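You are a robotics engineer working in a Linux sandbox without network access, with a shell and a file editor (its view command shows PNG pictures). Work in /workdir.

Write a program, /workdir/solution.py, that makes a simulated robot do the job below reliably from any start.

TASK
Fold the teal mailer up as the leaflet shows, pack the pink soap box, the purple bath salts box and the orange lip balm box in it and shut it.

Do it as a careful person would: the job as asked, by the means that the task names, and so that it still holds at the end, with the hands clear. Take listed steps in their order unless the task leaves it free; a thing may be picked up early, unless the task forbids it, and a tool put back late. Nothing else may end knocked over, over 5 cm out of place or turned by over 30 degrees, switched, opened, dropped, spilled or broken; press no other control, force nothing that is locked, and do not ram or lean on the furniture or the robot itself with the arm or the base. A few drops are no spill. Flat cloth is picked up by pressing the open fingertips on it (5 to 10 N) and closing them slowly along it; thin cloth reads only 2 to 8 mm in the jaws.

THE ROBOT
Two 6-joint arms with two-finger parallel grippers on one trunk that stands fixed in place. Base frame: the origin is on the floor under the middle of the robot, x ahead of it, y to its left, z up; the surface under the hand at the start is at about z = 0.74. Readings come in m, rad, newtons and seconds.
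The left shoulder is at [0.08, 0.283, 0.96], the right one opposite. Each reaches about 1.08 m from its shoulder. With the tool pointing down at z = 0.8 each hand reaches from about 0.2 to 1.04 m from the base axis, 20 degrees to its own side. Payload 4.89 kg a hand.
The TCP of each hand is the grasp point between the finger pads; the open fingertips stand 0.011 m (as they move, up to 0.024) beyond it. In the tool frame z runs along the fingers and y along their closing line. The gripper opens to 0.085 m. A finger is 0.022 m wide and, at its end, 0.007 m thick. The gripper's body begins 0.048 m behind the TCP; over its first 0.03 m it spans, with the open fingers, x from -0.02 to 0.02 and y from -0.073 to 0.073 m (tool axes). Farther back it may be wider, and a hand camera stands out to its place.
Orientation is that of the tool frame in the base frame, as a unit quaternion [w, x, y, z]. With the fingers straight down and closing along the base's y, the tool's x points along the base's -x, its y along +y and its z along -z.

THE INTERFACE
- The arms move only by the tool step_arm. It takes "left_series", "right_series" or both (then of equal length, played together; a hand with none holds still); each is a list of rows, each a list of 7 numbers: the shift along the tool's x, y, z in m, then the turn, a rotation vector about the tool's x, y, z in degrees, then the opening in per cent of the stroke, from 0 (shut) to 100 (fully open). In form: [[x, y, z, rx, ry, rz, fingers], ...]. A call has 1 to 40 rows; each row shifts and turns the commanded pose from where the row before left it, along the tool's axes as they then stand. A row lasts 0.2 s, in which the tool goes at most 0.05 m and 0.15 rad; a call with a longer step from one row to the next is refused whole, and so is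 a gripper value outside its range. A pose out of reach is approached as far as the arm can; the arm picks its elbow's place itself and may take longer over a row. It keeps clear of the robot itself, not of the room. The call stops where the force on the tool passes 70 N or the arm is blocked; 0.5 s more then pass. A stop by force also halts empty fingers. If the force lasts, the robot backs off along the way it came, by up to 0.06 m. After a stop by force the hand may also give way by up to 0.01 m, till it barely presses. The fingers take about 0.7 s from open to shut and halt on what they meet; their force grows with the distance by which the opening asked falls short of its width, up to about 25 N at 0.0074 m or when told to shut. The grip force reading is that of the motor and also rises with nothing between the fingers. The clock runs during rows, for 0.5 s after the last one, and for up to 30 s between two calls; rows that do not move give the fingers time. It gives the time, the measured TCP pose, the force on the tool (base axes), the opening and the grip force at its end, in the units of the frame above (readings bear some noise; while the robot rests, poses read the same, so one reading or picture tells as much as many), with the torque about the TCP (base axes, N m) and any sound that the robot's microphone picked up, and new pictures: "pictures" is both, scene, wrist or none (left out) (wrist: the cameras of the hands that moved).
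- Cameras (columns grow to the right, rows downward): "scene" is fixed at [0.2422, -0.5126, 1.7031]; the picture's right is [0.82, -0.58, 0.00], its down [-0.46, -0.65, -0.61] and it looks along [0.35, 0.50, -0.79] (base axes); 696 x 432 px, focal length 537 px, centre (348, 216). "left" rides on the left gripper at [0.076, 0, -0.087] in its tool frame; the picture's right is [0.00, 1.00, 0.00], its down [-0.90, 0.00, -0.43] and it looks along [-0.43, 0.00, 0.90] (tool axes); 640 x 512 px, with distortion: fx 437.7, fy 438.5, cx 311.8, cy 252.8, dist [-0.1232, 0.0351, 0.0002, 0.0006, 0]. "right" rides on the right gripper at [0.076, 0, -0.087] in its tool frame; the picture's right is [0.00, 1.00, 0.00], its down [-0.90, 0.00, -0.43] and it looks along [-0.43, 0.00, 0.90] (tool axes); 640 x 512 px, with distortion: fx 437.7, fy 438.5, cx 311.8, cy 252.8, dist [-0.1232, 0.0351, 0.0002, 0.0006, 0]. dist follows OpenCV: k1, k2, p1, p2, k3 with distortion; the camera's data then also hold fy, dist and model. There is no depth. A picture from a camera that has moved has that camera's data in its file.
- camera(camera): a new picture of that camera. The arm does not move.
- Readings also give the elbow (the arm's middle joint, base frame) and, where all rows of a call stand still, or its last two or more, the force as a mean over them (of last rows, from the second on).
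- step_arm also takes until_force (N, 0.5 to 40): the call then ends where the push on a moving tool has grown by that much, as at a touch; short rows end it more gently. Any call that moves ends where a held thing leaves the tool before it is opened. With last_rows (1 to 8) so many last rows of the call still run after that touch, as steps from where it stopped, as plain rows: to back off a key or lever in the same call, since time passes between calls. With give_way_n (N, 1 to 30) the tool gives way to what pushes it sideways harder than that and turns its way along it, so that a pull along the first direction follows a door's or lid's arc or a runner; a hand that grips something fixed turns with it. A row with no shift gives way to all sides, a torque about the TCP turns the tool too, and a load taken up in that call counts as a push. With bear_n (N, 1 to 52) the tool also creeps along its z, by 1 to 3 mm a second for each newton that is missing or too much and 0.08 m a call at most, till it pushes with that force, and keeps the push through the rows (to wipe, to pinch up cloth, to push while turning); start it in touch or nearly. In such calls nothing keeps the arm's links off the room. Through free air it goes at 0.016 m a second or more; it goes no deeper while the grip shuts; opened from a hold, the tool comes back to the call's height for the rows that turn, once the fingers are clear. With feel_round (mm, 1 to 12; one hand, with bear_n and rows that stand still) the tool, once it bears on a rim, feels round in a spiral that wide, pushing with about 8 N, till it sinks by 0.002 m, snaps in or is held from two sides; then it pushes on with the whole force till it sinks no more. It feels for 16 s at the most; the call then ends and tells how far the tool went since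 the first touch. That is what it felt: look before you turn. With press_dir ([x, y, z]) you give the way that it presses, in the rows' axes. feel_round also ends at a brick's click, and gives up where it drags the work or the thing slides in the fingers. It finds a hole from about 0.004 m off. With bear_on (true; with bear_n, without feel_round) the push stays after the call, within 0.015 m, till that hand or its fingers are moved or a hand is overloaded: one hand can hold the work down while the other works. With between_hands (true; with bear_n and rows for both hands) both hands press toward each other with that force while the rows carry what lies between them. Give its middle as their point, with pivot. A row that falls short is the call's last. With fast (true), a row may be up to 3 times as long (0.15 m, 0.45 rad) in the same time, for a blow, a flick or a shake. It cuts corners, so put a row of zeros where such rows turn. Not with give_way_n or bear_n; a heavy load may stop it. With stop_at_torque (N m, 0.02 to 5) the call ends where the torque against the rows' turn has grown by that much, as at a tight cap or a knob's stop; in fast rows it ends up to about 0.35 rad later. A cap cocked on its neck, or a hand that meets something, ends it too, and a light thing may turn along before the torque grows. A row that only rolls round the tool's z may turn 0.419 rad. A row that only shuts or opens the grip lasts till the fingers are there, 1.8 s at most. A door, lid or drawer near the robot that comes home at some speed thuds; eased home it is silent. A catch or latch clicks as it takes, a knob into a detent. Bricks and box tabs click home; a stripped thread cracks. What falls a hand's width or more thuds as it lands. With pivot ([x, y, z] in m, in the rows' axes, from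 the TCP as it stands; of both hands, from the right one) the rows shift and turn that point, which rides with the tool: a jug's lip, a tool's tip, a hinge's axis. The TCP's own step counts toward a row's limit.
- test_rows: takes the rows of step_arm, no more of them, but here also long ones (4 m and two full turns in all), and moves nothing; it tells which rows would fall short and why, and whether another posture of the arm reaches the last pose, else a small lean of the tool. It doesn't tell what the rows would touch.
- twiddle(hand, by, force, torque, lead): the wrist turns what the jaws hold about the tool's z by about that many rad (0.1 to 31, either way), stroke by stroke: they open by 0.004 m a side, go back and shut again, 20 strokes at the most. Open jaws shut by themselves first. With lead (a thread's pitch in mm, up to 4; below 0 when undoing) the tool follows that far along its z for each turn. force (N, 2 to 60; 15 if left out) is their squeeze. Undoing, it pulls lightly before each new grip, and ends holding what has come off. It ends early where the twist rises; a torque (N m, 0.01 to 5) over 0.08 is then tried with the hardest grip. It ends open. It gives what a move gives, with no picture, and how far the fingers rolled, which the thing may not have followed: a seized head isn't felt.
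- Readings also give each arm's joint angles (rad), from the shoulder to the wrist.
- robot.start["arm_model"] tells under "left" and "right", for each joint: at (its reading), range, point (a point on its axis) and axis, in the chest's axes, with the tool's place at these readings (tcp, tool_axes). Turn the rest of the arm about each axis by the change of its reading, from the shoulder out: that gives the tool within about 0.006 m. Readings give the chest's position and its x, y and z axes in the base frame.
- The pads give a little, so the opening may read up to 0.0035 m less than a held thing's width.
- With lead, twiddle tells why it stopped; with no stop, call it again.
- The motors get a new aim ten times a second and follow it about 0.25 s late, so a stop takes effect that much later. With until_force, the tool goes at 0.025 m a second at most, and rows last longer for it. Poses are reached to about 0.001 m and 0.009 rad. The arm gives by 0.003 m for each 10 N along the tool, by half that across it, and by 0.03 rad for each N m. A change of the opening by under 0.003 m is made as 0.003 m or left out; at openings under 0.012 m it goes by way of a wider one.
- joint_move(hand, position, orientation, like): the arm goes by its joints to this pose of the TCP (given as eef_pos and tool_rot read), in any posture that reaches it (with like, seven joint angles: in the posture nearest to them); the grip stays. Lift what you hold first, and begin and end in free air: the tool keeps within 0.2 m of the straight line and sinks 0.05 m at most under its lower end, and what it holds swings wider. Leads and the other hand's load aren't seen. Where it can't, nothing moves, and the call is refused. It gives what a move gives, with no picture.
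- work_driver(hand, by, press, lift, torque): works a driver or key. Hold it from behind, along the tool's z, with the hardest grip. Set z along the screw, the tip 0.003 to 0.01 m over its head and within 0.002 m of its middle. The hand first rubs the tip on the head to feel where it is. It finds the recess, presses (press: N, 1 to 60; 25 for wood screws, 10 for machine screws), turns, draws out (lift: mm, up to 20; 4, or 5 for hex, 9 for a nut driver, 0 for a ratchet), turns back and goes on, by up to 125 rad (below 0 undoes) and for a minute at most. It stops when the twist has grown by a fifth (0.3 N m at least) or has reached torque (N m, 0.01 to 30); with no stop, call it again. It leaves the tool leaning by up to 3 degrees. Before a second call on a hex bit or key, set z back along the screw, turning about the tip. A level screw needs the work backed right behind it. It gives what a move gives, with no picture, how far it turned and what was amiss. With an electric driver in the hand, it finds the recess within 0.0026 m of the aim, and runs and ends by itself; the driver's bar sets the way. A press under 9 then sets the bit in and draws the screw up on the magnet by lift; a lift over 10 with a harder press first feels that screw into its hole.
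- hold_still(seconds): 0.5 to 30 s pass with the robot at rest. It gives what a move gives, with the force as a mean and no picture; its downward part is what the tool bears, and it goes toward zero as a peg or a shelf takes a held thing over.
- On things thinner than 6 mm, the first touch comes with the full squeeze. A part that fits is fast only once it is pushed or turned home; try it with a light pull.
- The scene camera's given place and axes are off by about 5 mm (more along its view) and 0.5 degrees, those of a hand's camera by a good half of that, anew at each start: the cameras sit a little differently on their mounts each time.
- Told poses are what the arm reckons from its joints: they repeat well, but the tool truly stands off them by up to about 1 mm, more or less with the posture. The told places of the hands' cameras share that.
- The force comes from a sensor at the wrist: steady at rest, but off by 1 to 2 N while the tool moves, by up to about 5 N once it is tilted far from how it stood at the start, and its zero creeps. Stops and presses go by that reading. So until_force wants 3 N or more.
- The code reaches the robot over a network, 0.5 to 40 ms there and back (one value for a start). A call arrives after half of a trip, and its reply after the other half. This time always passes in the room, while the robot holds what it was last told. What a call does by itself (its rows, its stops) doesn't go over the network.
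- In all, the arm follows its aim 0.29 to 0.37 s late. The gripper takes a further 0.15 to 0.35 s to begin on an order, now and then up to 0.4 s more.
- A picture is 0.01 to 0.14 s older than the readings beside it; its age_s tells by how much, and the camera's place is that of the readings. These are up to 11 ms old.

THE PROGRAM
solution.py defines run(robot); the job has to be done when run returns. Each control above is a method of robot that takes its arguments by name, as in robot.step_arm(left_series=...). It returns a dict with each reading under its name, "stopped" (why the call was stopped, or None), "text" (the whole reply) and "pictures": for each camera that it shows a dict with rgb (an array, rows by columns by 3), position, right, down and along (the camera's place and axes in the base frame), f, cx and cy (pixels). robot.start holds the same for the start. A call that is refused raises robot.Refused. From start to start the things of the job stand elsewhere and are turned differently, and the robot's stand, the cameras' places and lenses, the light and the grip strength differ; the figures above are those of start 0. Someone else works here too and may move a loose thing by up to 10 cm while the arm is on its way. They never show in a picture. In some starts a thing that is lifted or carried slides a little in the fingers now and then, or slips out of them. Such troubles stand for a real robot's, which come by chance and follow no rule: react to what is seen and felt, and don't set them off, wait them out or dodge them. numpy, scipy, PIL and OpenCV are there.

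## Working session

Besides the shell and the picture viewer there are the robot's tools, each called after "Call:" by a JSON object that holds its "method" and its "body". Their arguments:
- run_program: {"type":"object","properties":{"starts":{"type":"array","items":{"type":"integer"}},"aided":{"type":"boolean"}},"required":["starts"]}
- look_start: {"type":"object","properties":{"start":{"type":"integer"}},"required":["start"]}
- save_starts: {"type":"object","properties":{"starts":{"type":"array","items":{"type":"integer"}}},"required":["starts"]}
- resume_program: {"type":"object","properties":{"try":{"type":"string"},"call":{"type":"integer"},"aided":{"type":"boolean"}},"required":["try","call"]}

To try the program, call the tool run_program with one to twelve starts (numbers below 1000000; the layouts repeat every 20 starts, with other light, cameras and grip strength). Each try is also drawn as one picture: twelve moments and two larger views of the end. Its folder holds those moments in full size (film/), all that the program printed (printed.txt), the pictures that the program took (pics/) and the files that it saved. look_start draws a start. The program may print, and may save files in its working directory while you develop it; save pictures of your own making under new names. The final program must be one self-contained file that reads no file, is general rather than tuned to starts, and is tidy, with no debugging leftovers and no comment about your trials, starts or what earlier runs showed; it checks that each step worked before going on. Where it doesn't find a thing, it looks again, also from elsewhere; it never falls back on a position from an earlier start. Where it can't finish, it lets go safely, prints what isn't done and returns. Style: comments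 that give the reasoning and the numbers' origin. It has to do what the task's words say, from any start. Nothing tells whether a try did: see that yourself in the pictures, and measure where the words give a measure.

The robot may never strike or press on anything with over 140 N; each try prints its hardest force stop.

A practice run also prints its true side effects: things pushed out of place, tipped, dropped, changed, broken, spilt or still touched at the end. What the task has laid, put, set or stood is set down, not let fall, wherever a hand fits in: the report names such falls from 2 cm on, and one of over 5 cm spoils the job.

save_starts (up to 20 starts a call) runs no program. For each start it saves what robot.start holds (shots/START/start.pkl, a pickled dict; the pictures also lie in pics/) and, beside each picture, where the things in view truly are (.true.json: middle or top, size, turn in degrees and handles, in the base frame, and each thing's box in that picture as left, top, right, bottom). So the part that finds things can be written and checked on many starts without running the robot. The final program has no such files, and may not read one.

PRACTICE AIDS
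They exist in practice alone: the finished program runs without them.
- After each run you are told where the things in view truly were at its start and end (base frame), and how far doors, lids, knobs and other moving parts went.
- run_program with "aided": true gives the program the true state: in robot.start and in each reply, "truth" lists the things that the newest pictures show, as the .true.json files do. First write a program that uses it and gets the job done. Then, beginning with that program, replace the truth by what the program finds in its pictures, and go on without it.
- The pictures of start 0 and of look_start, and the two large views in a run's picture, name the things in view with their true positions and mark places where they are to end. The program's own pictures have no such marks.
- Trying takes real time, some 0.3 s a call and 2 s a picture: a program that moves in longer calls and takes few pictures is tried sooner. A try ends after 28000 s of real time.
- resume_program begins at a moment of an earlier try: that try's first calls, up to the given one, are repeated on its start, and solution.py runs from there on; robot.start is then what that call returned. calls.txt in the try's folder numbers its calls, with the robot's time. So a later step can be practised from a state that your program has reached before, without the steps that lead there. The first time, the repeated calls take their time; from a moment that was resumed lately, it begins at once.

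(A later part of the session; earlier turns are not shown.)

```bash
cd /workdir; sed -n 1,330p src/6_job.py
```

```text
# ------------------------------------------------------------------ the job

Step = namedtuple('Step', 'name done attempt tries', defaults=[5])
CLEAR = 265                        # fingertips at this height pass over the upright lid and flap
SHOULDER = {LEFT: np.array([60, 420, 220]), RIGHT: np.array([60, -420, 220])}   # the arms' second joints
GRIP_POINT = np.array([0, 60, CARD])    # the middle of the flat blank's area
SCOOP_ROOM = np.array([(-255, 0, 0), (255, 0, 0), (0, 315, 0)])     # where fingers ride on the table
SQUEEZE = 3                        # asked under a box's width: about 10 N, which a light carton bears

# The boxes lie side by side: the hand, the place along u, and the lean that keeps the hand off the
# side wall. The gap left between the first two takes the soap and both fingers.
PACKING = {'purple bath salts box': (48, -18), 'orange lip balm box': (-56, 18), 'pink soap box': (-8, 0)}


def carried(points, pose):
    """Points of the mailer's (or a box's) frame in the room."""
    return points @ turn(Z, pose[2]).T + (pose[0], pose[1], 0)


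def box_rim(name, pose):
    return carried(item_edges(ITEMS[name], 8)[0], pose)


class Job:
    def __init__(self, robot):
        self.hands = Hands(robot)
        self.state = {'x': 600, 'y': 150, 'yaw': 0, **dict.fromkeys(HINGES, 0.0), **dict.fromkeys(MOUNT_SPREAD, 0.0)}
        self.expected = {}          # what the last attempt should have changed
        self.views = []             # the newest pictures of the mailer
        self.loose = {}             # boxes on the table: x, y, yaw in the room
        self.packed = {}            # boxes in the mailer: u, v, yaw in its frame
        self.table = None
        self.calibrated = False

    def stages(self):
        """Lists of steps, in the leaflet's order."""
        def folding(name, hinge, least, attempt, *arguments):
            return Step(name, lambda: self.state[hinge] > least, lambda: attempt(*arguments))

        def placing(place):
            return Step('bring the mailer into reach', lambda: self.is_at(place), lambda: self.bring_to(place), 10)

        def for_sides(make):
            return [make(side) for side in (RIGHT, LEFT)]

        front, back, sides = self.work_places()
        return [
            [placing(front), Step('calibrate the cameras', lambda: self.calibrated, self.calibrate),
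             folding('fold the front wall up', 'front wall', 66, self.fold_front)],
            [placing(back), folding('fold the back wall up', 'back wall', 66, self.fold_back)],
            [placing(sides),
             *for_sides(lambda side: Step(f'fold the {side} ears in', lambda: not self.open_ears(side),
                                          lambda: self.fold_ears(side))),
             *for_sides(lambda side: Step(f'lock the {side} wall', lambda: self.is_locked(side),
                                          lambda: self.fold_side(side)))],
            [Step(f'pack the {name}', lambda name=name: name in self.packed, lambda name=name: self.pack(name))
             for name in PACKING],
            [*for_sides(lambda side: folding(f'fold the {side} wing in', side + ' wing', 81, self.fold_wing, side)),
             folding('fold the flap in', 'flap', 40, self.fold_flap),
             Step('shut the lid', lambda: Lid(self.state).angle > 85, self.shut_lid)]]

    def work_through(self, stage):
        """Attempt the first step that is not done and look at the outcome, until the last one is done."""
        tries = Counter()
        while not stage[-1].done():
            step = next(step for step in stage if not step.done())
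            tries[step.name] += 1
            if tries[step.name] > step.tries:
                raise GiveUp(f'could not {step.name}')
            self.expected = {}
            self.hands.work_in(*pose_of(self.state))
            try:
                step.attempt()
            except Blocked as why:
                print(f'{step.name}: {why}')
            self.look()

    # -------------------------------------------------------------- looking

    def pictures(self, aims):
        """Move the hands' cameras; aims gives (target, eye) in the room for each hand."""
        self.hands.work_in()
        try:
            self.hands.move_both({hand: [looking_at(*aim), Pose()] for hand, aim in aims.items()})
        except Blocked:
            pass                    # a picture tells its camera's place, wherever the hand has got to
        return [self.hands.picture(hand) for hand in aims]

    def overview(self, shift=0):
        """Pictures of the whole table from 490 mm, each hand on its own side and well off the left wall."""
        views = []
        for x, tilt in ((380, 5), (600, 10), (800, 22)):
            targets = {LEFT: np.array([x + shift, 300, 0]), RIGHT: np.array([x + shift, -170 + 2 * shift, 0])}
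            views += self.pictures({hand: (target, target + 490 * (cos(tilt) * Z - sin(tilt) * U))
                                    for hand, target in targets.items()})
        return views

    def survey(self):
        for shift in (0, 50, -40):
            views = self.overview(shift)
            if self.find_mailer(views, 340, 180) and all([self.find_box(name, views, (650, 50), 600) for name in ITEMS]):
                self.table = Table(views, self.state, self.loose.values())
                return
        raise GiveUp('could not find the mailer and the three boxes')

    def withdraw(self):
        """Let go, and lift both hands straight up."""
        hands = self.hands
        for hand in SIDE:
            if hands.opening(hand) > hands.width[hand] + 2:
                hands.grip(hand, hands.opening(hand) + 16)
        for _ in range(3):
            low = [hand for hand in SIDE if hands.tip(hand, felt=True)[2] < CLEAR - 15]
            try:
                if low:
                    hands.move_both({hand: hands.rising(hand, CLEAR) for hand in low})
                return
            except Blocked as why:
                print(f'lifting the hands: {why}')

    def look(self):
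        """Fit the model to pictures from the front left and the front right."""
        self.withdraw()
        x, y, _ = pose_of({**self.state, **self.expected})
        middle = np.array([np.clip(x, 430, 660) - 120, np.clip(y, -20, 170), 410])    # where both arms get to
        self.views = self.pictures({hand: ((x + 20, y, 40), middle - 140 * SIDE[hand] * V) for hand in SIDE})
        if self.find_mailer(self.views, 130, 45):
            return
        for shift in (0, 50):
            self.views = self.overview(shift)
            if self.find_mailer(self.views, 340, 180):
                return
        raise GiveUp('lost sight of the mailer')

    def find_mailer(self, views, span, spin):
        state = follow_mailer(self.state, self.expected, views, span, spin)
        if state:
            self.state, self.expected = state, {}
        return bool(state)

    def find_box(self, name, views, around, span):
        found = find_item(ITEMS[name], views, self.state, around, span)
        if found is not None:
            self.loose[name] = found
        return found is not None

    def calibrate(self):
        """A camera that sits off its told place sees the blank move as the hand rolls. Fitting one
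        blank to pictures at three rolls tells how each camera sits."""
        views = []
        for roll in (180, 90, 270):
            targets = {hand: carried(np.array([150 * SIDE[hand], 50, 0]), pose_of(self.state)) for hand in SIDE}
            views += self.pictures({hand: (target, target + turn(Z, roll) @ (120, 0, 390))
                                    for hand, target in targets.items()})
        state = fit_edges(self.state, {**POSE_SPREAD, **MOUNT_SPREAD}, views, mailer_outline, True, (12, 8, 5, 3, 2, 2))
        if on_teal(state, views) > 0.85 and np.linalg.norm(pose_of(state) - pose_of(self.state)) < 12:
            self.state, self.calibrated = state, True

    # -------------------------------------------------------------- making room

    def work_places(self):
        """Where the mailer is to lie, its front toward the robot. For the front wall a finger rides
        on the table 145 mm before it; for the back wall the arm has to get behind the flap; for the
        side walls the left arm, which stands 520 mm out from the middle, has to clear the room's wall."""
        table = self.table
        x = max(450, table.front + 145)
        places = np.array([(x, 110, -90), (x, 110, -90) if x < 510 else (max(510, table.front + 45), 160, -90),
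                           (min(x, max(560, table.front + 100)), table.wall - 550, -90)])
        for place in places[:2]:
            place[1] += max(range(0, 121, 15), key=lambda by: min(
                20, table.clearance(carried(EDGE_PLACE, place + (0, by, 0))).min()))
        return places

    def is_at(self, place):
        off = pose_of(self.state) - place
        return np.hypot(*off[:2]) < 20 and abs(nearest(off[2], 0, 360)) < 7

    @staticmethod
    def swept(points, route):
        """The places that points of the mailer's frame pass on its way through these poses."""
        return np.vstack([carried(points, a + share * (b - a)) for a, b in zip(route, route[1:])
                          for share in np.linspace(0, 1, 2 + int(np.linalg.norm((b - a) * (1, 1, 4)) / 20))])[:, :2]

    def route_to(self, place):
        """Poses on the way there: straight, or by a spot with room to turn the blank round."""
        start = pose_of(self.state)
        goal = np.array([*place[:2], nearest(place[2], start[2], 360)])
        routes = [[start, goal]]
        if abs(goal[2] - start[2]) > 35:
            for spot in grid(self.table.front + np.arange(130, 420, 40), self.table.wall - np.arange(280, 481, 40), [0]):
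                routes.append([start, *([*(spot - turn(Z, yaw) @ GRIP_POINT)[:2], yaw] for yaw in (start[2], goal[2])), goal])

        def cost(route):
            squeeze = max(0, 25 - self.table.clearance(self.swept(EDGE_PLACE[::2], route)).min())
            return 40 * squeeze + 30 * len(route) + np.linalg.norm(np.diff(route, axis=0)[:, :2], axis=1).sum()

        return min(map(np.array, routes), key=cost)

    def bring_to(self, place):
        """Drag the mailer there. While it is flat, first clear the boxes from all the room it will take."""
        if self.state['front wall'] > 30:
            return self.drag(place)
        route = self.route_to(place)
        later = self.work_places() + (0, 0, route[-1][2] + 90)
        blank = np.vstack([EDGE_PLACE[::2], SPOT_PLACE, SCOOP_ROOM])
        taken = cKDTree(np.vstack([self.swept(blank[:-len(SCOOP_ROOM)], route), self.swept(blank, later[:2]),
                                   self.swept(blank[np.abs(blank[:, 1]) < 70], later[1:])]))
        for name in ITEMS:
            if taken.query(box_rim(name, self.loose[name])[:, :2])[0].min() < 20:
                self.set_aside(name, taken)
                self.look()
        self.drag(next((pose for pose in route[1:] if not self.is_at(pose)), place))

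    def drag(self, place):
        """Press the open fingers on the card, which slides more easily on the table than under them."""
        hands, start = self.hands, pose_of(self.state)
        spin = nearest(place[2] - start[2], 0, 360)
        if self.state['back wall'] < 30:
            point, width, axes = GRIP_POINT, STROKE, tool(170 - spin / 2)
        else:
            point, width, axes = np.array([0, -5, CARD]), 70, turn(Z, start[2]) @ tool(-90, 0, -12)
        here, there = carried(point, start), carried(point, place)
        self.step_aside(RIGHT)
        hands.move(LEFT, [Pose(here + (-30, 0, 280), axes, width), Pose(here + 100 * Z)])
        hands.move(LEFT, [Pose(here + 18 * Z), Pose(here + 10 * Z), Pose(here + 3 * Z)])
        hands.press(LEFT, 20)
        self.expected = dict(zip(('x', 'y', 'yaw'), (*place[:2], start[2] + spin)))
        # The card lags behind the fingers by a fifth or so.
        hands.move(LEFT, [Pose(hands.tip(LEFT) + 1.2 * (there - here) * share, turn(Z, 1.08 * spin * share) @ axes)
                          for share in steps(0, 1, 1 / max(1, abs(spin) / 3))], step=8)

    # -------------------------------------------------------------- folding

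    def scoop(self, hand, swing, legs):
        """Flat card leaves no room for a finger under it. So the fingertips ride on the table, press on
        the cut edge and carry it up by friction; the crease keeps a little of that. legs: (angle, N)."""
        hands, start = self.hands, swing.against_edge(0) + 4 * swing.outward
        hands.move(hand, [Pose(start + 40 * Z, tool(swing.camera), 0)] + [Pose(start + z * Z) for z in (14, 7, 3)], step=30)
        hands.press(hand, 3, rows=6)
        hands.press(hand, legs[0][1] + 1, rows=8 if legs[0][1] > 10 else 14, direction=-swing.outward, stay=False)
        angle = 0
        for goal, force in legs:
            off = hands.tip(hand) - swing.against_edge(angle)
            hands.move(hand, [Pose(swing.against_edge(a) + off) for a in steps(angle, goal, 3)], bear=(force, -swing.outward))
            angle = goal
        hands.move(hand, [Pose(swing.against_edge(a) + (2 + 0.2 * (angle - a)) * swing.outward) for a in steps(angle, 5, 6)])

    def get_under(self, hand, swing, keys, angle):
        """Come down with the panel's edge between the fingers, and close in on it."""
        outside, here = swing.outside(keys, angle), self.hands.tip(hand)
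        above = max(swing.edge(angle, 0)[2] + 25, outside.tip[2] + 25)
        self.hands.move(hand, [Pose(here + max(above - here[2], 0) * Z), outside._replace(tip=outside.tip * (1, 1, 0) + above * Z),
                               outside, swing.under_edge(keys, angle)])

    def bend(self, hand, swing, keys, start, end, rest):
        """Turn a panel from start to end by its edge, and follow it back till it has come to rest."""
        hands = self.hands
        self.get_under(hand, swing, keys, start)
        hands.move(hand, swing.arc(keys, start, end, 3))
        hands.wait(3)
        outside = swing.outside(keys, rest)
        hands.move(hand, swing.arc(keys, end, rest, 6) + [outside, Pose(outside.tip + 55 * Z)])

    def fold_front(self):
        hands, angle = self.hands, self.state['front wall']
        self.expected = {'front wall': 78}
        # The holder leans back out of the wall's way; far out on the table only the left arm can.
        hand, holder = (LEFT, RIGHT) if self.state['x'] < 560 else (RIGHT, LEFT)
        side, holding = SIDE[hand], tool(90, 0, 25)
        swing = Swing(np.array([22 * side, -56.5, 0]), -V, 65, -90 + 90 * side)
        hands.move_both({hand: [Pose(np.array([120 * side, -110, 290]), tool(swing.camera), 0),
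                                Pose(np.array([22 * side, -135, 110]))],
                         holder: [Pose(np.array([-90 * side, 20, 290]), tool(90), STROKE),
                                  Pose(np.array([0, 25, 80]), holding)]})
        hands.hold(holder, np.array([0, 20, CARD]), holding, STROKE, brace=-3)
        if angle < 9:
            self.scoop(hand, swing, [(38, 12)])
        # Beyond 142 degrees the ears' feet would meet the side panels.
        keys = [(8, 30, 5, 30), (20, 30, 13, 30), (55, 30, 16, 30), (90, 30, 16, 28), (142, 42, 16, 24)]
        self.bend(hand, swing, keys, max(8, angle - 4), 142, 66)

    def back_lever(self, state, wing):
        """The back wall is turned with the lid as a lever: by the flap's edge, or by the left wing's
        edge right beside the flap, which strains the lid's crease less. Gives the swing and its angle."""
        bends = np.cumsum([state['back wall'], state['lid'], state['flap']])
        edge = np.dot((65, 99.5, 0) if wing else (65, Lid.LENGTH, Lid.FLAP), np.c_[cos(bends), sin(bends)])
        return Swing(np.array([-103 * wing, 56.5, 0]), V, np.hypot(*edge) - 1, -180), bearing(edge)

    def fold_back(self):
        """In two goes: the hand that holds the floor has to make way before the wall comes over it."""
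        hands, state = self.hands, self.state
        keys = [(4, 22, 12, 60), (15, 22, 20, 60), (36, 20, 20, 50), (90, 10, 18, 50), (150, 0, 18, 50)]
        lever, angle = self.back_lever(state, wing=True)
        hands.move_both({LEFT: [Pose(np.array([-190, 60, 290]), tool(-180), 0), Pose(np.array([-190, 260, 240]))],
                         RIGHT: [Pose(np.array([90, -20, 290]), tool(-90), 70)]})
        if state['back wall'] > 30:
            self.expected = {'back wall': 79}
            hands.move(RIGHT, [Pose(np.array([180, 0, 150]), tool(0, 20), STROKE)])
            hands.hold(RIGHT, np.array([180, 0, CARD]), tool(0, 20), STROKE)
            return self.bend(LEFT, lever, keys, angle - 4, 151, 68)
        self.expected = {'back wall': 43, 'lid': 3, 'flap': 14}
        if self.back_lever(state, wing=False)[1] < 2.5:
            hands.move(RIGHT, [Pose(np.array([0, 160, 100]), tool(-90, 0, -20), STROKE)])
            hands.hold(RIGHT, np.array([0, 160, CARD]), tool(-90, 0, -20), STROKE, brace=3)
            hands.move(LEFT, [Pose(np.array([-100, 310, 120])), Pose(np.array([0, 300, 60]))])
            self.scoop(LEFT, Swing(231 * V, V, Lid.FLAP, -180), [(42, 12)])
            hands.move(RIGHT, hands.rising(RIGHT, 60))
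            state = {**state, 'flap': 15}
        hands.move(RIGHT, [Pose(np.array([0, -18, 75]), tool(-90, 0, -12), 70)])
        hands.hold(RIGHT, np.array([0, -5, CARD]), tool(-90, 0, -12), 70)
        if angle < 8:
            flap, start = self.back_lever(state, wing=False)
            self.bend(LEFT, flap, keys, start, 34, 8)
        self.bend(LEFT, lever, keys, max(angle - 4, 6), 86, 32)

    def hold_floor(self, holder, place, start):
        """One hand holds the floor from its own side, while the other one waits at start."""
        side = SIDE[holder]
        axes = tool(-90 + 90 * side, 18 * side, -2)
        self.hands.move_both({holder: [Pose(np.array([90 * side, -45, 290]), axes, 24), Pose(np.array([70 * side, -30, 180])),
                                       Pose(np.array([(place + 12) * side, -4, 70]))],
                              OTHER[holder]: [Pose(np.array([-200 * side, -45, 290]), start.axes, 0), start]})
        self.hands.hold(holder, np.array([place * side, 0, CARD]), axes, 24)

    def open_ears(self, hand):
        return [] if self.is_locked(hand) else [end for end in ('back', 'front') if self.state[f'{hand} {end} ear'] < 66]

    def fold_ears(self, hand):
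        hands, side, ends = self.hands, SIDE[hand], self.open_ears(hand)
        self.expected = {f'{hand} {end} ear': 80 for end in ends}
```

```bash
cd /workdir; sed -n 331,620p src/6_job.py; cat dev/hook.py dev/mk
```

```text
        self.hold_floor(OTHER[hand], 38, Pose(np.array([190 * side, -30, 150]), tool(-90 + 90 * side)))
        for name in ends:
            end, wall = (1 if name == 'back' else -1), np.clip(self.state[name + ' wall'], 76, 90)
            way = [ear_pose(side, end, wall, angle) for angle in np.linspace(-15 if end > 0 else -28, 146, 13)]
            tip, axes, _ = way[0]
            if end > 0:
                hands.move(hand, [Pose(np.array([175 * side, 20, 70]), axes, 0)])
                hands.move(hand, [Pose(np.array([170 * side, tip[1], 45]))] + way, step=15)
            else:
                hands.move(hand, [Pose(np.array([135 * side, -60, 100]), axes, 0)])
                hands.move(hand, [Pose(tip + 50 * Z)] + way, step=15)
            hands.wait(3)
            back_off = [ear_pose(side, end, wall, angle) for angle in (110, 70)]
            hands.move(hand, back_off + [Pose(back_off[-1].tip + (45 * side, -10 * end, 60))])

    def is_locked(self, hand):
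        state = self.state
        return state[hand + ' outer wall'] > 80 and state[hand + ' wall top'] + state[hand + ' inner wall'] > 168

    def fold_side(self, hand):
        """Raise the outer wall, roll the inner wall over the ears and press its tabs into the floor."""
        hands, side, holder = self.hands, SIDE[hand], OTHER[hand]
        outer, top, inner = (self.state[f'{hand} {name}'] for name in ('outer wall', 'wall top', 'inner wall'))
        self.expected = {**{f'{hand} {name}': 90 for name in ('outer wall', 'wall top', 'inner wall', 'back ear', 'front ear')},
                         'front wall': 89, 'back wall': 88}
        self.hold_floor(holder, 30 if self.is_locked(holder) else 38, Pose(np.array([220 * side, 0, 170]), tool(-90)))
        if top + inner < 60:
            if 65 * sin(outer) + 67 * sin(outer + top + inner) < 12:
                # More than 8 N on the flat panels would buckle them upward at a crease.
                hands.move(hand, [Pose(np.array([235 * side, 0, 80]))])
                self.scoop(hand, Swing(161.7 * side * U, side * U, 67, -90), [(15, 8), (35, 12), (54, 12)])
            under = [side_pose(side, place, 25, 0) for place in ((242, 5), (235, 5), (230, 8), (225, 12), (220, 17))]
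            if hands.tip(hand)[2] > 60:
                under.insert(0, side_pose(side, (245, 60), 25, 0))
            hands.move(hand, under + [raise_pose(side, angle) for angle in steps(18, 92, 3)])
            rolled = 0
        else:
            # The wall has sprung back half rolled. Set it upright, with the inner wall between the fingers.
            swing, keys, rolled = Swing(93.3 * side * U, side * U, 66, -90), [(0, 40, 12, STROKE)], 95
            self.get_under(hand, swing, keys, outer - 6)
            hands.move(hand, swing.arc(keys, outer - 6, 90, 4) + [roll_pose(side, rolled)], step=8)
        hands.clicked = False
        for _ in range(3):
            hands.move(hand, [roll_pose(side, angle) for angle in steps(rolled, 133, 5)])
            if not self.is_locked(holder):
                self.hold_ears(holder)
            self.press_home(hand)
            if hands.clicked:
                break
            rolled = 160
        hands.move(hand, [side_pose(side, (88, 30), 0, 30), side_pose(side, (88, 90), 0, 30)], step=20)

    def hold_ears(self, hand):
        """The front and back walls lean out, which lifts their ears into the way of the wall top. Two
        fingers on the other two ears draw both walls in until the ears stand on the floor, at 92 degrees.
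        Then they give back 4, since beyond 91 the walls themselves are in the wall top's way."""
        hands, side = self.hands, SIDE[hand]
        walls = np.clip([self.state['front wall'], self.state['back wall']], 60, 84)
        first = chamfer_pose(side, *walls)
        hands.move(hand, hands.rising(hand, 60) + [Pose(np.array([70 * side, -10, 130]), first.axes, first.width)]
                   + [Pose(first.tip + z * Z) for z in (35, 9, 5)])
        hands.press(hand, 14, rows=6)
        sunk = (hands.tip(hand) - first.tip) * Z
        poses = [chamfer_pose(side, *walls + share * (97 - walls)) for share in steps(0, 1, 4 / (194 - walls.sum()))]
        poses += [chamfer_pose(side, angle, angle) for angle in (95, 93, 93)]
        for pose in poses:          # one call each, since the fingers follow their orders late
            hands.move(hand, [pose._replace(tip=pose.tip + sunk)])

    def press_home(self, hand):
        """Finish the roll and pinch the two walls together, which puts the tabs over their slots. The
        palm then presses the wall top down; against the friction that takes up to 50 N."""
        hands, side, holder = self.hands, SIDE[hand], OTHER[hand]
        hands.move(hand, [roll_pose(side, angle) for angle in steps(133, 172, 3)]
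                   + [side_pose(side, (88, 24), 0, 13, PALM_LEAN), side_pose(side, (90, 24), 0, 5, PALM_LEAN), Pose()])
        hands.move(holder, hands.rising(holder, 100) + [Pose(np.array([-150 * side, -40, 180]))])
        hands.grip(hand, 13)        # the mailer is free now, and lines itself up with the fingers
        hands.grip(hand, 5)
        if hands.opening(hand) < 12.5:      # three layers of card; wider, the wall top sits on an ear
            for force in (35, 51, 51, 51):
                hands.press(hand, force, rows=7)
                if hands.clicked and force > 50:
                    break
        hands.grip(hand, 24)
        hands.move(hand, [Pose(hands.tip(hand, felt=True) + 12 * lid_dir(PALM_LEAN))], step=10)

    # -------------------------------------------------------------- the boxes

    def hindrance(self, hand, tip, axes, width, name):
        """By how many mm a hand's pose is out of reach, or too near the room's wall or other things."""
        wrist = tip - 266 * axes[:, 2]
        fingers = tip + grid([-11, 11], [-width / 2 - 10, width / 2 + 10], [0]) @ axes.T
        body = tip + np.array([(0, 75, -70), (0, -75, -70), (100, 0, -120), (60, 0, -120), (-55, 0, -120)]) @ axes.T
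        card = folded(panel_frames(self.state), SPOT_PANEL, SPOT_PLACE)
        others = np.vstack([box_rim(other, pose) for other, pose in self.loose.items() if other != name] + [1e4 * Z])
        roll = nearest(bearing(axes[:, 0]) - 180 - 30 * SIDE[hand], 0, 360)
        return sum(max(0, excess) for excess in (
            np.linalg.norm(wrist - SHOULDER[hand]) - 875, 330 - tip[0], abs(roll) - 160,
            max(wrist[1] + (180 if hand == LEFT else 60), body[:, 1].max()) + 20 - self.table.wall,
            8 - cdist(fingers[:, :2], others[:, :2]).min(), 30 - cdist(body, card).min(),
            (15 - self.table.clearance(body).min()) / 5))

    def grasps(self, name, pose, hands, upright=False):
        """Ways to take a box, the best first: (hindrance, hand, axes, the width between the fingers)."""
        item, options = ITEMS[name], []
        for hand, quarter, lean in product(hands, (0, 2) if upright else range(4), [0] if upright else (0, 15, -15, 28, -28)):
            axes, span = leaning(pose[2] + 90 * quarter, lean), item.length if quarter % 2 else item.width
            hindrance = self.hindrance(hand, np.array([*pose[:2], 8]), axes, min(span + 24, STROKE), name)
            reach = np.linalg.norm(pose[:2] - SHOULDER[hand][:2])
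            options.append((10 * hindrance + abs(lean) + span + 10 * axes[0, 0] + reach / 20, hindrance, hand, axes, span))
        return [option[1:] for option in sorted(options, key=lambda option: option[0])]

    def packing_grasp(self, name, pose):
        """The upright grasp across the box's width with the hand on its side of the mailer, if there is one."""
        grasp = self.grasps(name, pose, [RIGHT if pose[1] < self.table.wall - 550 - 100 else LEFT], upright=True)[0]
        return grasp if grasp[0] < 3 else None

    def step_aside(self, hand):
        self.hands.work_in()
        self.hands.move(hand, [Pose(np.array([420, -310 * SIDE[hand], 300]), tool(180), 0)])

    def look_at_box(self, name):
        """Find a box anew from close by, just before it is taken; if it is gone, search the table."""
        x, y, _ = self.loose[name]
        hand = RIGHT if y < self.table.wall - 650 else LEFT
        eye = np.array([min(x - 130, 720), min(y, self.table.wall - 260), 390])
        self.step_aside(OTHER[hand])
        views = self.pictures({hand: ((x, y, 0), eye)})
        if not (self.find_box(name, views, (x, y), 130)
                or any(self.find_box(name, self.overview(shift), (650, 50), 600) for shift in (0, 50))):
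            raise GiveUp(f'could not find the {name}')
        return self.loose[name]

    def pick(self, name, hand, axes, span):
        """Take a box by its sides, the fingertips 6 mm off the table. Gives the tips' height."""
        hands, place = self.hands, np.array([*self.loose[name][:2], 0])
        width = min(span + 24, STROKE)
        low = 6 + 11 * abs(axes[2, 0]) + tip_length(span) - tip_length(width)    # they reach out as they close
        self.step_aside(OTHER[hand])
        above = place + 60 * unit((SHOULDER[hand] - place) * (1, 1, 0))     # an arm reaches less far high up
        hands.move(hand, [Pose(above + 250 * Z, axes, width), Pose(place + 120 * Z), Pose(place + 60 * Z), Pose(place + (low + 22) * Z)])
        if hands.move(hand, [Pose(place + low * Z)], step=5, touch=8):
            raise Blocked('the fingers met something above the table')
        hands.grip(hand, span - SQUEEZE)
        if not span - SQUEEZE + 1.6 < hands.opening(hand) < span + 4:
            raise Blocked('the box is not between the fingers')
        return hands.tip(hand, felt=True)[2]

    def carry(self, hand, way, rest, opening):
        """Carry a box along the way, lower it to rest or till it touches, and let go."""
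        hands = self.hands
        hands.move(hand, way + [Pose(rest + 14 * Z)], carrying=True)
        hands.move(hand, [Pose(rest + 0.5 * Z)], step=4, touch=6, carrying=True)
        hands.grip(hand, opening)

    def set_aside(self, name, taken):
        """Put a box down at the nearest place that is out of the mailer's way and easy to reach."""
        pose, table = self.look_at_box(name), self.table
        _, hand, axes, span = self.grasps(name, pose, list(SIDE))[0]
        others = [other[:2] for key, other in self.loose.items() if key != name]
        spots = grid(np.arange(max(360, table.front + 60), 940, 20), np.arange(-300, table.wall - 60, 20))
        # A box reaches 42 mm from its middle; each millimetre of room that is missing counts tenfold.
        cost = np.linalg.norm(spots - pose[:2], axis=1) / 2 + 10 * sum(np.maximum(0, missing) for missing in (
            80 - taken.query(spots)[0], 70 - table.clearance(spots), 110 - cdist(spots, others + [(0, 0)]).min(1)))
        options = []
        for index, spin in product(np.argsort(cost)[:150], (0, 45, -45, 90, -90)):
            if options and cost[index] > min(options)[0]:
                break
            hindrance = self.hindrance(hand, np.array([*spots[index], 8]), turn(Z, spin) @ axes, STROKE, name)
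            awkward = not self.packing_grasp(name, np.array([*spots[index], pose[2] + spin]))
            options.append((cost[index] + 50 * hindrance + 150 * awkward + abs(spin) / 5, index, spin))
        _, index, spin = min(options)
        spot, there, turned = spots[index], np.array([*spots[index], pose[2] + spin]), turn(Z, spin) @ axes
        height = self.pick(name, hand, axes, span)
        self.loose[name] = there
        self.carry(hand, [Pose(np.array([*pose[:2], height + 30])), Pose(np.array([*spot, height + 30]), turned)],
                   np.array([*spot, height]), span + 16)

    def pack(self, name):
        hands, item = self.hands, ITEMS[name]
        if not self.find_inside(name):
            pose = self.look_at_box(name)
            grasp = self.packing_grasp(name, pose)
            if not grasp:
                return self.set_aside(name, cKDTree(carried(SPOT_PLACE, pose_of(self.state))[:, :2]))
            _, hand, axes, span = grasp
            height = self.pick(name, hand, axes, span)
            hands.work_in(*pose_of(self.state))
            (u, lean), side, start = PACKING[name], SIDE[hand], hands.tip(hand)
            # A leaning box lands on its lower edge, and drops flat as the fingers open.
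            rest = np.array([u + np.sign(lean) * span / 2 * (1 - cos(lean)) + height * sin(lean), 2,
                             CARD + span / 2 * abs(sin(lean)) + height * cos(lean)])
            wide, low, axes = side * max(250, abs(start[0])), height + 30, tool(-90, lean)
            self.carry(hand, [Pose(np.array([*start[:2], low])), Pose(np.array([wide, start[1], low])),
                              Pose(np.array([250 * side, -5, low]), tool(-90)), Pose(np.array([160 * side, -5, 92])),
                              Pose(np.array([0.8 * rest[0], -3, 92]), axes)], rest, span + (11 if lean else 4))
            hands.move(hand, [Pose(rest - 25 * axes[:, 2]), Pose(np.array([0, -10, 100]), tool(-90)),
                              Pose(np.array([40 * side, -50, 180]))])
            self.look()
            self.find_inside(name)

    def find_inside(self, name):
        pose = pose_of(self.state)
        found = find_item(ITEMS[name], self.views, self.state, pose[:2], 90)
        if found is not None:
            u, v, _ = np.array([*(found[:2] - pose[:2]), 0]) @ turn(Z, pose[2])
            if abs(u) < 80 and abs(v) < 45:
                self.packed[name] = np.array([u, v, found[2] - pose[2]])
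                self.loose.pop(name, None)
        return name in self.packed

    # -------------------------------------------------------------- shutting the lid

    def pinch_front(self, holder, start):
        """One hand takes the front wall between its fingers, while the other one waits at start."""
        hands, side, v = self.hands, SIDE[holder], -56.5 - 45 * cos(self.state['front wall'])
        hands.move_both({holder: [Pose(np.array([90 * side, v - 25, 290]), tool(-90 + 90 * side, 20 * side), 24),
                                  Pose(np.array([70 * side, v - 25, 130]))],
                         OTHER[holder]: [Pose(start.tip * (1, 1, 0) + 290 * Z, start.axes, 0), start]})
        hands.move(holder, [Pose(np.array([44 * side, v, 80])), Pose(np.array([32 * side, v, 46]))], step=25)
        hands.grip(holder, 0)

    def release_front(self, holder):
        """Leave toward the robot, or the fingers' linkage would brush a wing."""
        self.hands.grip(holder, 24)
        tip, side = self.hands.tip(holder), SIDE[holder]
        self.hands.move(holder, [Pose(tip + (10 * side, 0, 30)), Pose(tip + (20 * side, -35, 60))])

    def fold_wing(self, hand):
        """A wing under 82 degrees would land on the side wall; up to 95 does no harm."""
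        hands, side, lid = self.hands, SIDE[hand], Lid(self.state)
        self.expected = {hand + ' wing': 90}
        self.pinch_front(OTHER[hand], Pose(np.array([230 * side, -20, 150]), tool(-90 + 120 * side)))
        first = lid.wing_pose(side, -22)
        hands.move(hand, [Pose(np.array([230 * side, first.tip[1] + 10, 140]), first.axes), first]
                   + [lid.wing_pose(side, angle) for angle in steps(-22, 160, 8)])
        hands.wait(3)
        hands.move(hand, [lid.wing_pose(side, angle) for angle in steps(160, 65, 16)] + [Pose(np.array([200 * side, -30, 150]))])
        self.release_front(OTHER[hand])

    def fold_flap(self):
        hands, lid, angle = self.hands, Lid(self.state), self.state['flap']
        self.expected = {'flap': 55}
        edge = lid.flap_pose(angle).tip
        self.pinch_front(RIGHT, Pose(np.array([-160, 0, 290]), tool(-90)))
        hands.move(LEFT, [Pose(edge + 35 * Z), Pose(edge + 4 * Z)])
        hands.move(LEFT, [Pose(edge - 6 * Z)], step=3)
        hands.move(LEFT, [lid.flap_pose(a) for a in steps(angle + 12, 112, 4)])
        back_off = [lid.flap_pose(a) for a in steps(112, 55, 14)]
        hands.move(LEFT, back_off + [Pose(back_off[-1].tip + 40 * Z)])
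        self.release_front(RIGHT)

    def shut_lid(self):
        """The flap has to be bent to 122 degrees to pass inside the front wall. Once its edge is in, the
        front finger lets go and the rear one presses the lid down; the wings and the flap hold it."""
        hands, lid, flap = self.hands, Lid(self.state), self.state['flap'] - 5
        self.expected = {'lid': 89, 'flap': 90, 'left wing': 89, 'right wing': 89}
        first, holding = lid.corner_pose(lid.angle, flap, radius=40, slack=10), tool(0, 25)
        hands.move_both({LEFT: [Pose(np.array([-80, -20, 300]), first.axes, first.width)],
                         RIGHT: [Pose(np.array([170, -60, 290]), holding, 24), Pose(np.array([150, -35, 130]))]})
        hands.hold(RIGHT, np.array([98.5, -30, 64]), holding, 24, force=20)
        hands.move(LEFT, [Pose(first.tip + 70 * Z), Pose(first.tip + 30 * Z), first]
                   + [lid.corner_pose(lid.angle, a, 0, np.interp(a, (50, 110), (40, 36)), np.interp(a, (100, 112), (10, 0)))
                      for a in steps(flap, 112, 6.5)])
        hands.move(LEFT, [lid.corner_pose(a, np.interp(a, (0, 40), (112, 122)), np.interp(a, (0, 60), (0, 30)))
                          for a in steps(lid.angle, 64, 3.5)])
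        hands.move(LEFT, [lid.press_pose(66, 34, 50, 78)]
                   + [lid.press_pose(a, np.interp(a, (70, 88), (30, 15)), 70) for a in steps(68, 92, 2)])
        hands.wait(3)
        hands.move(LEFT, [Pose(hands.tip(LEFT) + 30 * Z)], step=8)
        hands.move(RIGHT, hands.rising(RIGHT, 90))
        hands.wait(4)               # a lid that is going to creep open has time to show it


def run(robot):
    job, left_to_do = Job(robot), []
    try:
        job.survey()
        left_to_do = job.stages()
        while left_to_do:
            job.work_through(left_to_do[0])
            left_to_do.pop(0)
        print('The mailer is folded, packed and shut.')
    except (GiveUp, robot.Refused) as why:
        job.withdraw()
        undone = [step.name for stage in left_to_do for step in stage if not step.done()]
        print(f'Stopped: {why}. Not done: {", ".join(undone) or "the whole job"}.')
# ================= development hook (not part of the final program) =================
import pickle, base64, time, traceback, os
np.set_printoptions(precision=1, suppress=True, linewidth=200)
_LOG, _CALLS = open('log.txt', 'w'), open('moves.txt', 'w')
def log(*a):
    print(*a, file=_LOG, flush=True); print(*a, file=_CALLS, flush=True)
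_print = print
SHORT = {n: {'front wall': 'F', 'back wall': 'B', 'lid': 'lid', 'flap': 'flap'}.get(n) or n[0].upper() + {'outer wall': 'o', 'wall top': 't', 'inner wall': 'i', 'back ear': 'Be', 'front ear': 'Fe', 'wing': 'w'}[n.split(' ', 1)[1]] for n in HINGES}
TNAME = {n: 'teal mailer ' + n.replace('flap', 'tuck flap').replace(' wing', ' lid wing') for n in HINGES}
class D: truth = {}; fresh = set(); n = 0; last_move = 0; shown = {}; looks = 0; stage = 0; job = None; mock = False; t = 0
def note(r):
    for t in r.get('truth', []):
        D.truth[t['name']] = t; D.fresh.add(t['name'])
def true_state():
    m = D.truth.get('teal mailer')
    if not m: return None
    yaw = m['yaw']; t = D.truth.get('teal mailer back wall')
    if t and 'axis' in t and 'teal mailer back wall' in D.fresh:
        a = nearest(bearing(t['axis']), yaw, 180)
        if abs(a - yaw) < 1.5: yaw = (a + yaw) / 2
    return {'x': m['centre'][0] * 1000, 'y': m['centre'][1] * 1000, 'yaw': yaw, **{n: D.truth[TNAME[n]]['now'] for n in HINGES if TNAME[n] in D.truth}}
class Spy:
    def __init__(s, robot): s.r = robot; s.start = robot.start; s.Refused = robot.Refused; note(robot.start)
    def __getattr__(s, name):
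        def f(**kw):
            r = getattr(s.r, name)(**kw); D.n += 1; note(r)
            if name != 'camera': D.last_move = D.n; D.t = r['time_s']
            return r
        return f
def fmt(v): return '(' + ' '.join(f'{x:.1f}' for x in v) + ')'
_call = Hands.call
def call(self, control, **kw):
    _call(self, control, **kw); r = self.reading
    import sys
    f = sys._getframe(1)
    while f.f_code.co_name in ('move', 'move_both', 'press', 'grip', 'wait'): f = f.f_back
    T = true_state(); ch = ''
    if T:
        p = (np.array([T['x'], T['y'], 0]) - self.origin) @ self.frame
        if self.origin.any(): ch = f"M({p[0]:.0f} {p[1]:.0f} {nearest(T['yaw'] - bearing(self.frame[:, 0]), 0, 360):.0f})" + (f" tilt{D.truth['teal mailer']['tilt']}" if D.truth['teal mailer'].get('tilt') else '')
        for n in HINGES:
            if n in T and abs(T[n] - D.shown.get(n, 0)) > 1.5: D.shown[n] = T[n]; ch += f' {SHORT[n]}={T[n]:.0f}'
    hs = ' '.join(f"{h[0].upper()}{fmt(self.tip(h, True))} F{fmt(self.force(h))}" + (f" w{self.opening(h):.1f}" if .5 < self.opening(h) < 84 else '') for h in SIDE if h + '_series' in kw or np.linalg.norm(self.force(h)) > 6)
    odd = [l[:150] for l in r['text'].split('\n') if 'heard' in l or 'as far as' in l] + ([r['stopped'][:75]] if r['stopped'] else [])
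    line = f"[{D.n}] {r['time_s']:.0f}s {f.f_code.co_name}: {hs} | {ch} " + ' '.join(odd)
    _print(line, file=_CALLS, flush=True)
    if odd and 'left the tool' not in odd[-1] and 'grown' not in odd[-1]: _print('   ', line[:260], file=_LOG, flush=True)
Hands.call = call
def packed_views(views): return [(v.hand, {**v.raw, 'rgb': cv2.imencode('.png', v.raw['rgb'])[1]}) for v in views]
_vinit = View.__init__
def vinit(self, hand, picture):
    self.raw = picture; self.hand = hand
    if not D.mock: _vinit(self, hand, picture)
View.__init__ = vinit
def save(kind, **kw):
    D.looks += 1
    if not D.mock: pickle.dump({**kw, 'truth': dict(D.truth), 'fresh': set(D.fresh), 'T': true_state()}, open(f'{D.looks:03d}_{kind}.pkl', 'wb'))
_pictures = Job.pictures
def pictures(self, aims):
    D.fresh = set(); return _pictures(self, aims)
Job.pictures = pictures
_find = Job.find_mailer
def find_mailer(self, views, span, spin):
    prior, expected, t0 = dict(self.state), dict(self.expected), time.process_time()
    if D.mock:
        self.state = {**self.state, **(expected if self.table else {k: v for k, v in true_state().items() if k in ('x', 'y', 'yaw')})}; self.expected = {}; return True
    ok = _find(self, views, span, spin); T = true_state(); S = self.state
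    save('mailer', views=packed_views(views), prior=prior, expected=expected, got=dict(S), span=span, spin=spin)
    txt = f"  look {D.looks} (resume {D.last_move}) {'' if ok else 'LOST '}{time.process_time() - t0:.1f}s {fmt(pose_of(S))}"
    if T:
        T['yaw'] = nearest(T['yaw'], S['yaw'], 360); txt += f" err{fmt(pose_of(S) - pose_of(T))}"
        txt += ''.join(f" {SHORT[n]}={T[n]:.0f}" + (f"({S[n] - T[n]:+.0f})" if abs(S[n] - T[n]) > 2.5 and not OVERRIDE else '') for n in HINGES if n in T and TNAME[n] in D.fresh and (abs(T[n] - prior[n]) > 2.5 or (abs(S[n] - T[n]) > 2.5 and not OVERRIDE)))
        if OVERRIDE:
            self.state = {**S, **expected, **{k: v for k, v in T.items() if k not in TNAME or TNAME[k] in D.fresh}}; self.expected = {}; ok = True
    else: txt += ''.join(f" {SHORT[n]}={S[n]:.0f}" for n in HINGES if abs(S[n] - prior[n]) > 2.5)
    log(txt)
    if self.table: pickle.dump((D.stage, D.n, D.last_move, {k: v for k, v in vars(self).items() if k not in ('hands', 'views', 'table')}, {**vars(self.table), 'room': np.uint8(np.clip(self.table.room, 0, 255))}), open(f'{D.looks:03d}_job.pkl', 'wb'))
    return ok
Job.find_mailer = find_mailer
_find_item = find_item
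def find_item(item, views, state, around, span):
    name = next(n for n in ITEMS if ITEMS[n] is item); t = D.truth.get(name)
    true = t and np.array([t['centre'][0] * 1000, t['centre'][1] * 1000, t['yaw']])
    if D.mock:
        if span == 90: return np.array([*around, 0]) if D.carried == name else None
        return D.job.loose.get(name, true)
    got = _find_item(item, views, state, around, span)
    save('item', views=packed_views(views), name=name, state=dict(state), around=around, span=span, got=got)
    if got is None: txt = 'none'
    else:
        txt = fmt(got)
        if t: true[2] = nearest(true[2], got[2], 180); txt += ' err' + fmt(got - true)
    if span != 90 or got is not None or D.carried == name: log(f'  item {D.looks} {name.split()[0]} span {span}: {txt}')
    if OVERRIDE and t and name in D.fresh: return true if np.abs(true[:2] - around).max() < span else None
    return got
D.carried = None
_pick = Job.pick
def pick(self, name, hand, axes, span):
    log(f'  pick {name.split()[0]} {hand} span {span} cam {bearing(axes[:, 0]):.0f} lean {np.degrees(np.arcsin(axes[2, 0])):.0f} at {fmt(self.loose[name])}')
    h = _pick(self, name, hand, axes, span); D.carried = name
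    if not D.mock: log(f"    held w{self.hands.opening(hand):.1f} f{self.hands.reading[hand + '_grasp_force']}")
    return h
Job.pick = pick
_stages = Job.stages
def stages(self):
    log(f'table front {self.table.front:.0f} wall {self.table.wall:.0f} places', self.work_places().tolist())
    def spy(i, step):
        def attempt():
            D.stage = i; D.carried = None; log(f'== {step.name} [{D.n}] {D.t:.0f}s'); SPY.r.tag = step.name
            if STOP_AT and STOP_AT in step.name: raise SystemExit
            step.attempt()
        return step._replace(attempt=attempt)
    return [[spy(i, s) for s in stage] for i, stage in enumerate(_stages(self))][D.stage:]
Job.stages = stages
_cal = Job.calibrate
def calibrate(self):
    if D.mock:
        global fit_edges, on_teal
        fit_edges, on_teal = (lambda s, *a: s), (lambda *a: 1)
    _cal(self); log('  mounts', fmt([self.state[k] for k in MOUNT_SPREAD]), self.calibrated)
Job.calibrate = calibrate
_drag = Job.drag
def drag(self, place): log('  drag', fmt(pose_of(self.state)), '->', fmt(place)); _drag(self, place)
Job.drag = drag
_survey = Job.survey
def survey(self):
    D.job = self
    if not RESUME: return _survey(self)
    import zlib
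    D.stage, _, D.n, job, table = pickle.loads(zlib.decompress(base64.b64decode(RESUME)))
    vars(self).update(job); self.table = Table.__new__(Table); vars(self.table).update(table); self.table.room = np.float32(self.table.room); self.look()
Job.survey = survey
_run = run
def run(robot):
    global SPY, Table, print
    D.mock = type(robot).__name__ == 'Mock'
    if D.mock: Table = robot.mock_table(Table)
    def print(*a, **k):
        if k: return _print(*a, **k)
        _print('  !!', *a, file=_LOG, flush=True); _print('  !!', *a, file=_CALLS, flush=True)
    SPY = Spy(robot)
    try: _run(SPY)
    except SystemExit: pass
    except Exception: log(traceback.format_exc())
    log(f'end [{D.n}] {D.t:.0f}s')
#!/usr/bin/env python3
"""mk [final] | [override] [stop=TEXT] [resume=RUN:LOOK] [extra=FILE]"""
import sys,glob,base64,zlib,pickle
A=dict((a.split('=',1)+[True])[:2] for a in sys.argv[1:])
s='\n\n'.join(open(f).read().rstrip('\n')+'\n' for f in sorted(glob.glob('/workdir/src/*.py')))
if 'final' not in A:
    R=''
    if 'resume' in A:
        run,k=A['resume'].split(':'); d=glob.glob(f'/workdir/runs/{run}*')[0]; b=open(f'{d}/{int(k):03d}_job.pkl','rb').read(); R=base64.b64encode(zlib.compress(b)).decode(); print('resume',d.split('/')[-1],'call',pickle.loads(b)[2])
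    s+=f"\nOVERRIDE={'override' in A}\nSTOP_AT={A.get('stop','')!r}\nRESUME={R!r}\n"+open('/workdir/dev/hook.py').read()
    if 'extra' in A: s+=open(A['extra']).read()
open('/workdir/solution.py','w').write(s)
```

```bash
cd /workdir; cat runs/060_start6/log.txt | cut -c1-220 | head -60; grep -n "fold the back" runs/060_start6/moves.txt | head -3
```

```text
  look 1 (resume 7) 1.5s (743.8 197.6 -100.3) err(1.8 0.6 -0.1)
  item 2 purple span 600: (856.2 -9.9 52.4) err(2.2 -0.9 -0.6)
  item 3 orange span 600: (824.9 -172.3 140.6) err(-3.1 1.7 -0.4)
  item 4 pink span 600: (943.9 460.8 51.1) err(3.9 0.8 0.1)
table front 495 wall 640 places [[640.0, 110.0, -90.0], [540.0, 160.0, -90.0], [595.0, 90.0, -90.0]]
== bring the mailer into reach [9] 6s
  item 5 purple span 130: (856.9 -8.2 52.3) err(2.9 0.8 -0.7)
  pick purple right span 46 cam -127 lean -15 at (854.0 -9.0 53.0)
    held w45.7 f6.4
  look 6 (resume 21) 0.2s (744.2 197.5 -100.3) err(2.2 0.5 -0.1)
  drag (742.0 197.0 -100.2) -> (640.0 110.0 -90.0)
  look 7 (resume 31) 0.2s (627.8 117.0 -90.2) err(-0.2 -1.0 -0.2)
== calibrate the cameras [33] 65s
  mounts (-0.5 -0.0 0.4 0.1 0.0 0.1 1.8 3.6 -1.2 0.1 -0.2 0.2) True
  look 8 (resume 43) 0.2s (628.7 119.9 -90.7) err(0.7 1.9 -0.7)
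== fold the front wall up [45] 82s
  look 9 (resume 62) 0.2s (628.4 119.9 -90.7) err(0.4 1.9 -0.7) F=78
== bring the mailer into reach [64] 134s
  drag (628.0 118.0 -90.0) -> (540.0 160.0 -90.0)
  look 10 (resume 73) 0.2s (529.5 165.6 -91.6) err(0.5 1.6 -0.6)
== fold the back wall up [75] 155s
  look 11 (resume 103) 0.2s (523.6 163.0 -91.4) err(0.6 1.0 -0.4)
== fold the back wall up [105] 226s
  look 12 (resume 117) 0.2s (522.6 161.0 -91.4) err(0.6 1.0 -0.4)
== bring the mailer into reach [119] 264s
  drag (522.0 160.0 -91.0) -> (595.0 90.0 -90.0)
  look 13 (resume 127) 0.2s (607.6 89.4 -86.6) err(2.6 1.4 0.4)
== fold the right ears in [129] 286s
  look 14 (resume 146) 0.1s (604.5 89.7 -87.6) err(-0.5 1.7 -0.6) F=72 RFe=82
== fold the right ears in [148] 332s
  look 15 (resume 161) 0.2s (605.1 90.0 -87.6) err(0.1 2.0 -0.6)
== fold the right ears in [163] 367s
  look 16 (resume 176) 0.1s (605.0 90.7 -87.6) err(0.0 1.7 -0.6)
== fold the right ears in [178] 400s
  look 17 (resume 191) 0.1s (605.2 91.6 -87.6) err(0.2 1.6 -0.6)
== fold the right ears in [193] 433s
  look 18 (resume 206) 0.2s (605.0 91.9 -87.7) err(0.0 1.9 -0.7)
  !! Stopped: could not fold the right ears in. Not done: fold the right ears in, fold the left ears in, lock the right wall, lock the left wall, pack the purple bath salts box, pack the orange lip balm box, pack the pin
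end [208] 464s
73:== fold the back wall up [75] 155s
103:== fold the back wall up [105] 226s
```

```bash
cd /workdir; cat runs/060_start3/log.txt | cut -c1-200
```

```text
  look 1 (resume 7) 1.5s (336.3 196.3 -104.9) err(-3.7 -4.7 0.1)
  item 2 purple span 600: (474.9 -50.1 105.2) err(3.9 0.9 0.2)
  item 3 orange span 600: (523.3 -156.0 88.6) err(4.3 2.0 -0.4)
  item 4 pink span 600: (615.5 360.4 83.3) err(-5.5 -5.6 0.3)
table front 200 wall 575 places [[450.0, 110.0, -90.0], [450.0, 110.0, -90.0], [450.0, 25.0, -90.0]]
== bring the mailer into reach [9] 6s
  item 5 purple span 130: (466.2 -56.1 105.6) err(-4.8 -5.1 0.6)
  pick purple right span 46 cam 105 lean 0 at (471.0 -51.0 105.0)
    held w45.5 f6.6
  look 6 (resume 21) 0.2s (340.5 204.8 -104.9) err(0.5 3.8 0.1)
  item 7 orange span 130: (517.7 -155.4 89.4) err(-1.3 2.6 0.4)
  pick orange right span 30 cam -91 lean 0 at (519.0 -158.0 89.0)
    held w29.7 f7.4
    [31] 61s carry: R(648.7 -93.7 37.1) F(-0.4 -0.1 0.3) w29.7 |  stopped in row 7 (right hand): the force on the tool passed its limit at 70
  !! bring the mailer into reach: stopped in row 7 (right hand): the force on the tool passed its limit at 70 N (the readings are from after the stop); the commanded pose is now the measured one
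  look 8 (resume 34) 0.2s (340.6 204.9 -104.9) err(0.6 3.9 0.1)
== bring the mailer into reach [36] 68s
  drag (340.0 201.0 -105.0) -> (450.0 110.0 -90.0)
  look 9 (resume 45) 0.2s (451.5 127.6 -97.5) err(-1.5 3.6 -1.3)
== calibrate the cameras [47] 90s
  mounts (1.0 3.0 -3.9 -0.3 0.4 0.2 -1.9 -1.1 -0.6 0.2 0.0 0.1) True
  look 10 (resume 57) 0.2s (454.2 123.5 -96.3) err(1.2 -0.5 -0.3)
== fold the front wall up [59] 107s
  look 11 (resume 76) 0.2s (453.5 122.5 -96.2) err(0.5 -0.5 -0.1) F=79
== fold the back wall up [78] 159s
  look 12 (resume 106) 0.2s (449.6 121.6 -96.0) err(1.6 -0.4 -0.0) flap=14
== fold the back wall up [108] 229s
  look 13 (resume 120) 0.2s (448.7 119.0 -96.5) err(1.7 -1.0 -0.3) B=76 lid=9
== bring the mailer into reach [122] 267s
  drag (447.0 120.0 -96.2) -> (450.0 25.0 -90.0)
  look 14 (resume 131) 0.2s (453.7 23.9 -90.2) err(0.7 -1.1 0.1) B=70
== fold the right ears in [133] 290s
  look 15 (resume 149) 0.1s (453.6 25.6 -90.3) err(0.6 -0.4 -0.0) F=72 RBe=79 RFe=82
== fold the left ears in [151] 330s
  look 16 (resume 168) 0.1s (452.2 23.7 -90.2) err(0.2 -0.3 -0.2) LBe=80 LFe=83
== lock the right wall [170] 373s
    [211] 461s press_home: R(88.8 10.6 13.0) F(4.4 0.9 28.8) w9.7 | M(-1 5 0) Rt=80 Ri=100 heard: click, click
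  look 17 (resume 217) 0.2s (472.1 18.6 -81.0) err(13.1 1.6 4.0) F=88 lid=-1 Lw=-1 Ro=90 Rt=94 Ri=86 RFe=90
== lock the left wall [219] 472s
    [239] 524s press_home: L(-87.6 11.5 16.3) F(-0.4 1.3 19.7) w9.7 | M(2 -0 0) Lt=82 Li=99 heard: click, click
  look 18 (resume 245) 0.2s (474.8 21.2 -88.8) err(14.8 -0.8 0.2) Lt=95 Li=86 LFe=90
== pack the purple bath salts box [247] 536s
  item 20 purple span 130: (561.8 -260.0 59.9) err(1.8 0.0 -0.1)
  pick purple right span 46 cam 60 lean 0 at (560.0 -260.0 60.0)
    held w45.5 f7.1
  look 21 (resume 260) 0.2s (462.7 23.8 -87.5) err(0.7 0.8 0.5)
  item 22 purple span 90: (463.4 -28.2 1.1) err(1.4 -2.2 0.1)
  look 23 (resume 263) 0.2s (462.7 23.1 -87.6) err(0.7 0.1 0.4)
== pack the orange lip balm box [265] 568s
  item 25 orange span 130: none
  item 26 orange span 600: (643.9 -91.8 57.6) err(0.9 0.2 0.6)
  item 27 orange span 130: (644.0 -91.2 57.6) err(1.0 0.8 0.6)
  pick orange right span 30 cam -123 lean 0 at (643.0 -92.0 57.0)
    held w29.7 f6.7
  look 28 (resume 289) 0.2s (462.6 23.3 -87.5) err(0.6 0.3 0.5)
== pack the orange lip balm box [291] 606s
  item 30 orange span 130: (562.1 -259.3 12.2) err(1.1 -0.3 0.2)
  pick orange right span 30 cam -168 lean 0 at (561.0 -259.0 12.0)
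    held w29.7 f7.8
  look 31 (resume 304) 0.2s (462.6 23.2 -87.6) err(0.6 0.2 0.4)
  item 32 orange span 90: (462.3 76.2 1.6) err(0.3 -0.8 -0.4)
  look 33 (resume 307) 0.2s (462.6 23.0 -87.7) err(0.6 -0.0 0.3)
== pack the pink soap box [309] 633s
  item 35 pink span 130: (621.3 365.4 82.9) err(0.3 -0.6 -0.1)
  pick pink left span 46 cam -97 lean 0 at (621.0 366.0 83.0)
    held w46.0 f17.5
    [318] 655s carry: L(-9.1 1.4 14.7) F(0.0 0.1 -0.1) w46.0 | M(0 0 -0) stopped in row 4 (left hand): the force on the tool changed by as much as w
  look 36 (resume 322) 0.2s (463.0 23.1 -87.8) err(1.0 0.1 0.2)
  item 37 pink span 90: (463.2 31.8 2.0) err(0.2 -0.2 0.0)
  look 38 (resume 325) 0.2s (463.0 23.3 -87.8) err(1.0 0.3 0.2)
== fold the right wing in [327] 665s
  look 39 (resume 337) 0.2s (462.3 23.7 -87.5) err(1.3 0.7 0.5) Rw=90
== fold the left wing in [339] 695s
  look 40 (resume 349) 0.2s (461.5 20.4 -87.9) err(1.5 -0.6 0.1) Lw=90 Rw=87
== fold the flap in [351] 724s
  look 41 (resume 362) 0.2s (460.2 19.9 -87.6) err(1.2 -0.1 0.4) flap=57
== shut the lid [364] 748s
  look 42 (resume 378) 0.2s (460.4 20.2 -87.3) err(1.4 -0.8 -0.3) lid=90 Rw=89
  !! The mailer is folded, packed and shut.
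end [380] 786s
```

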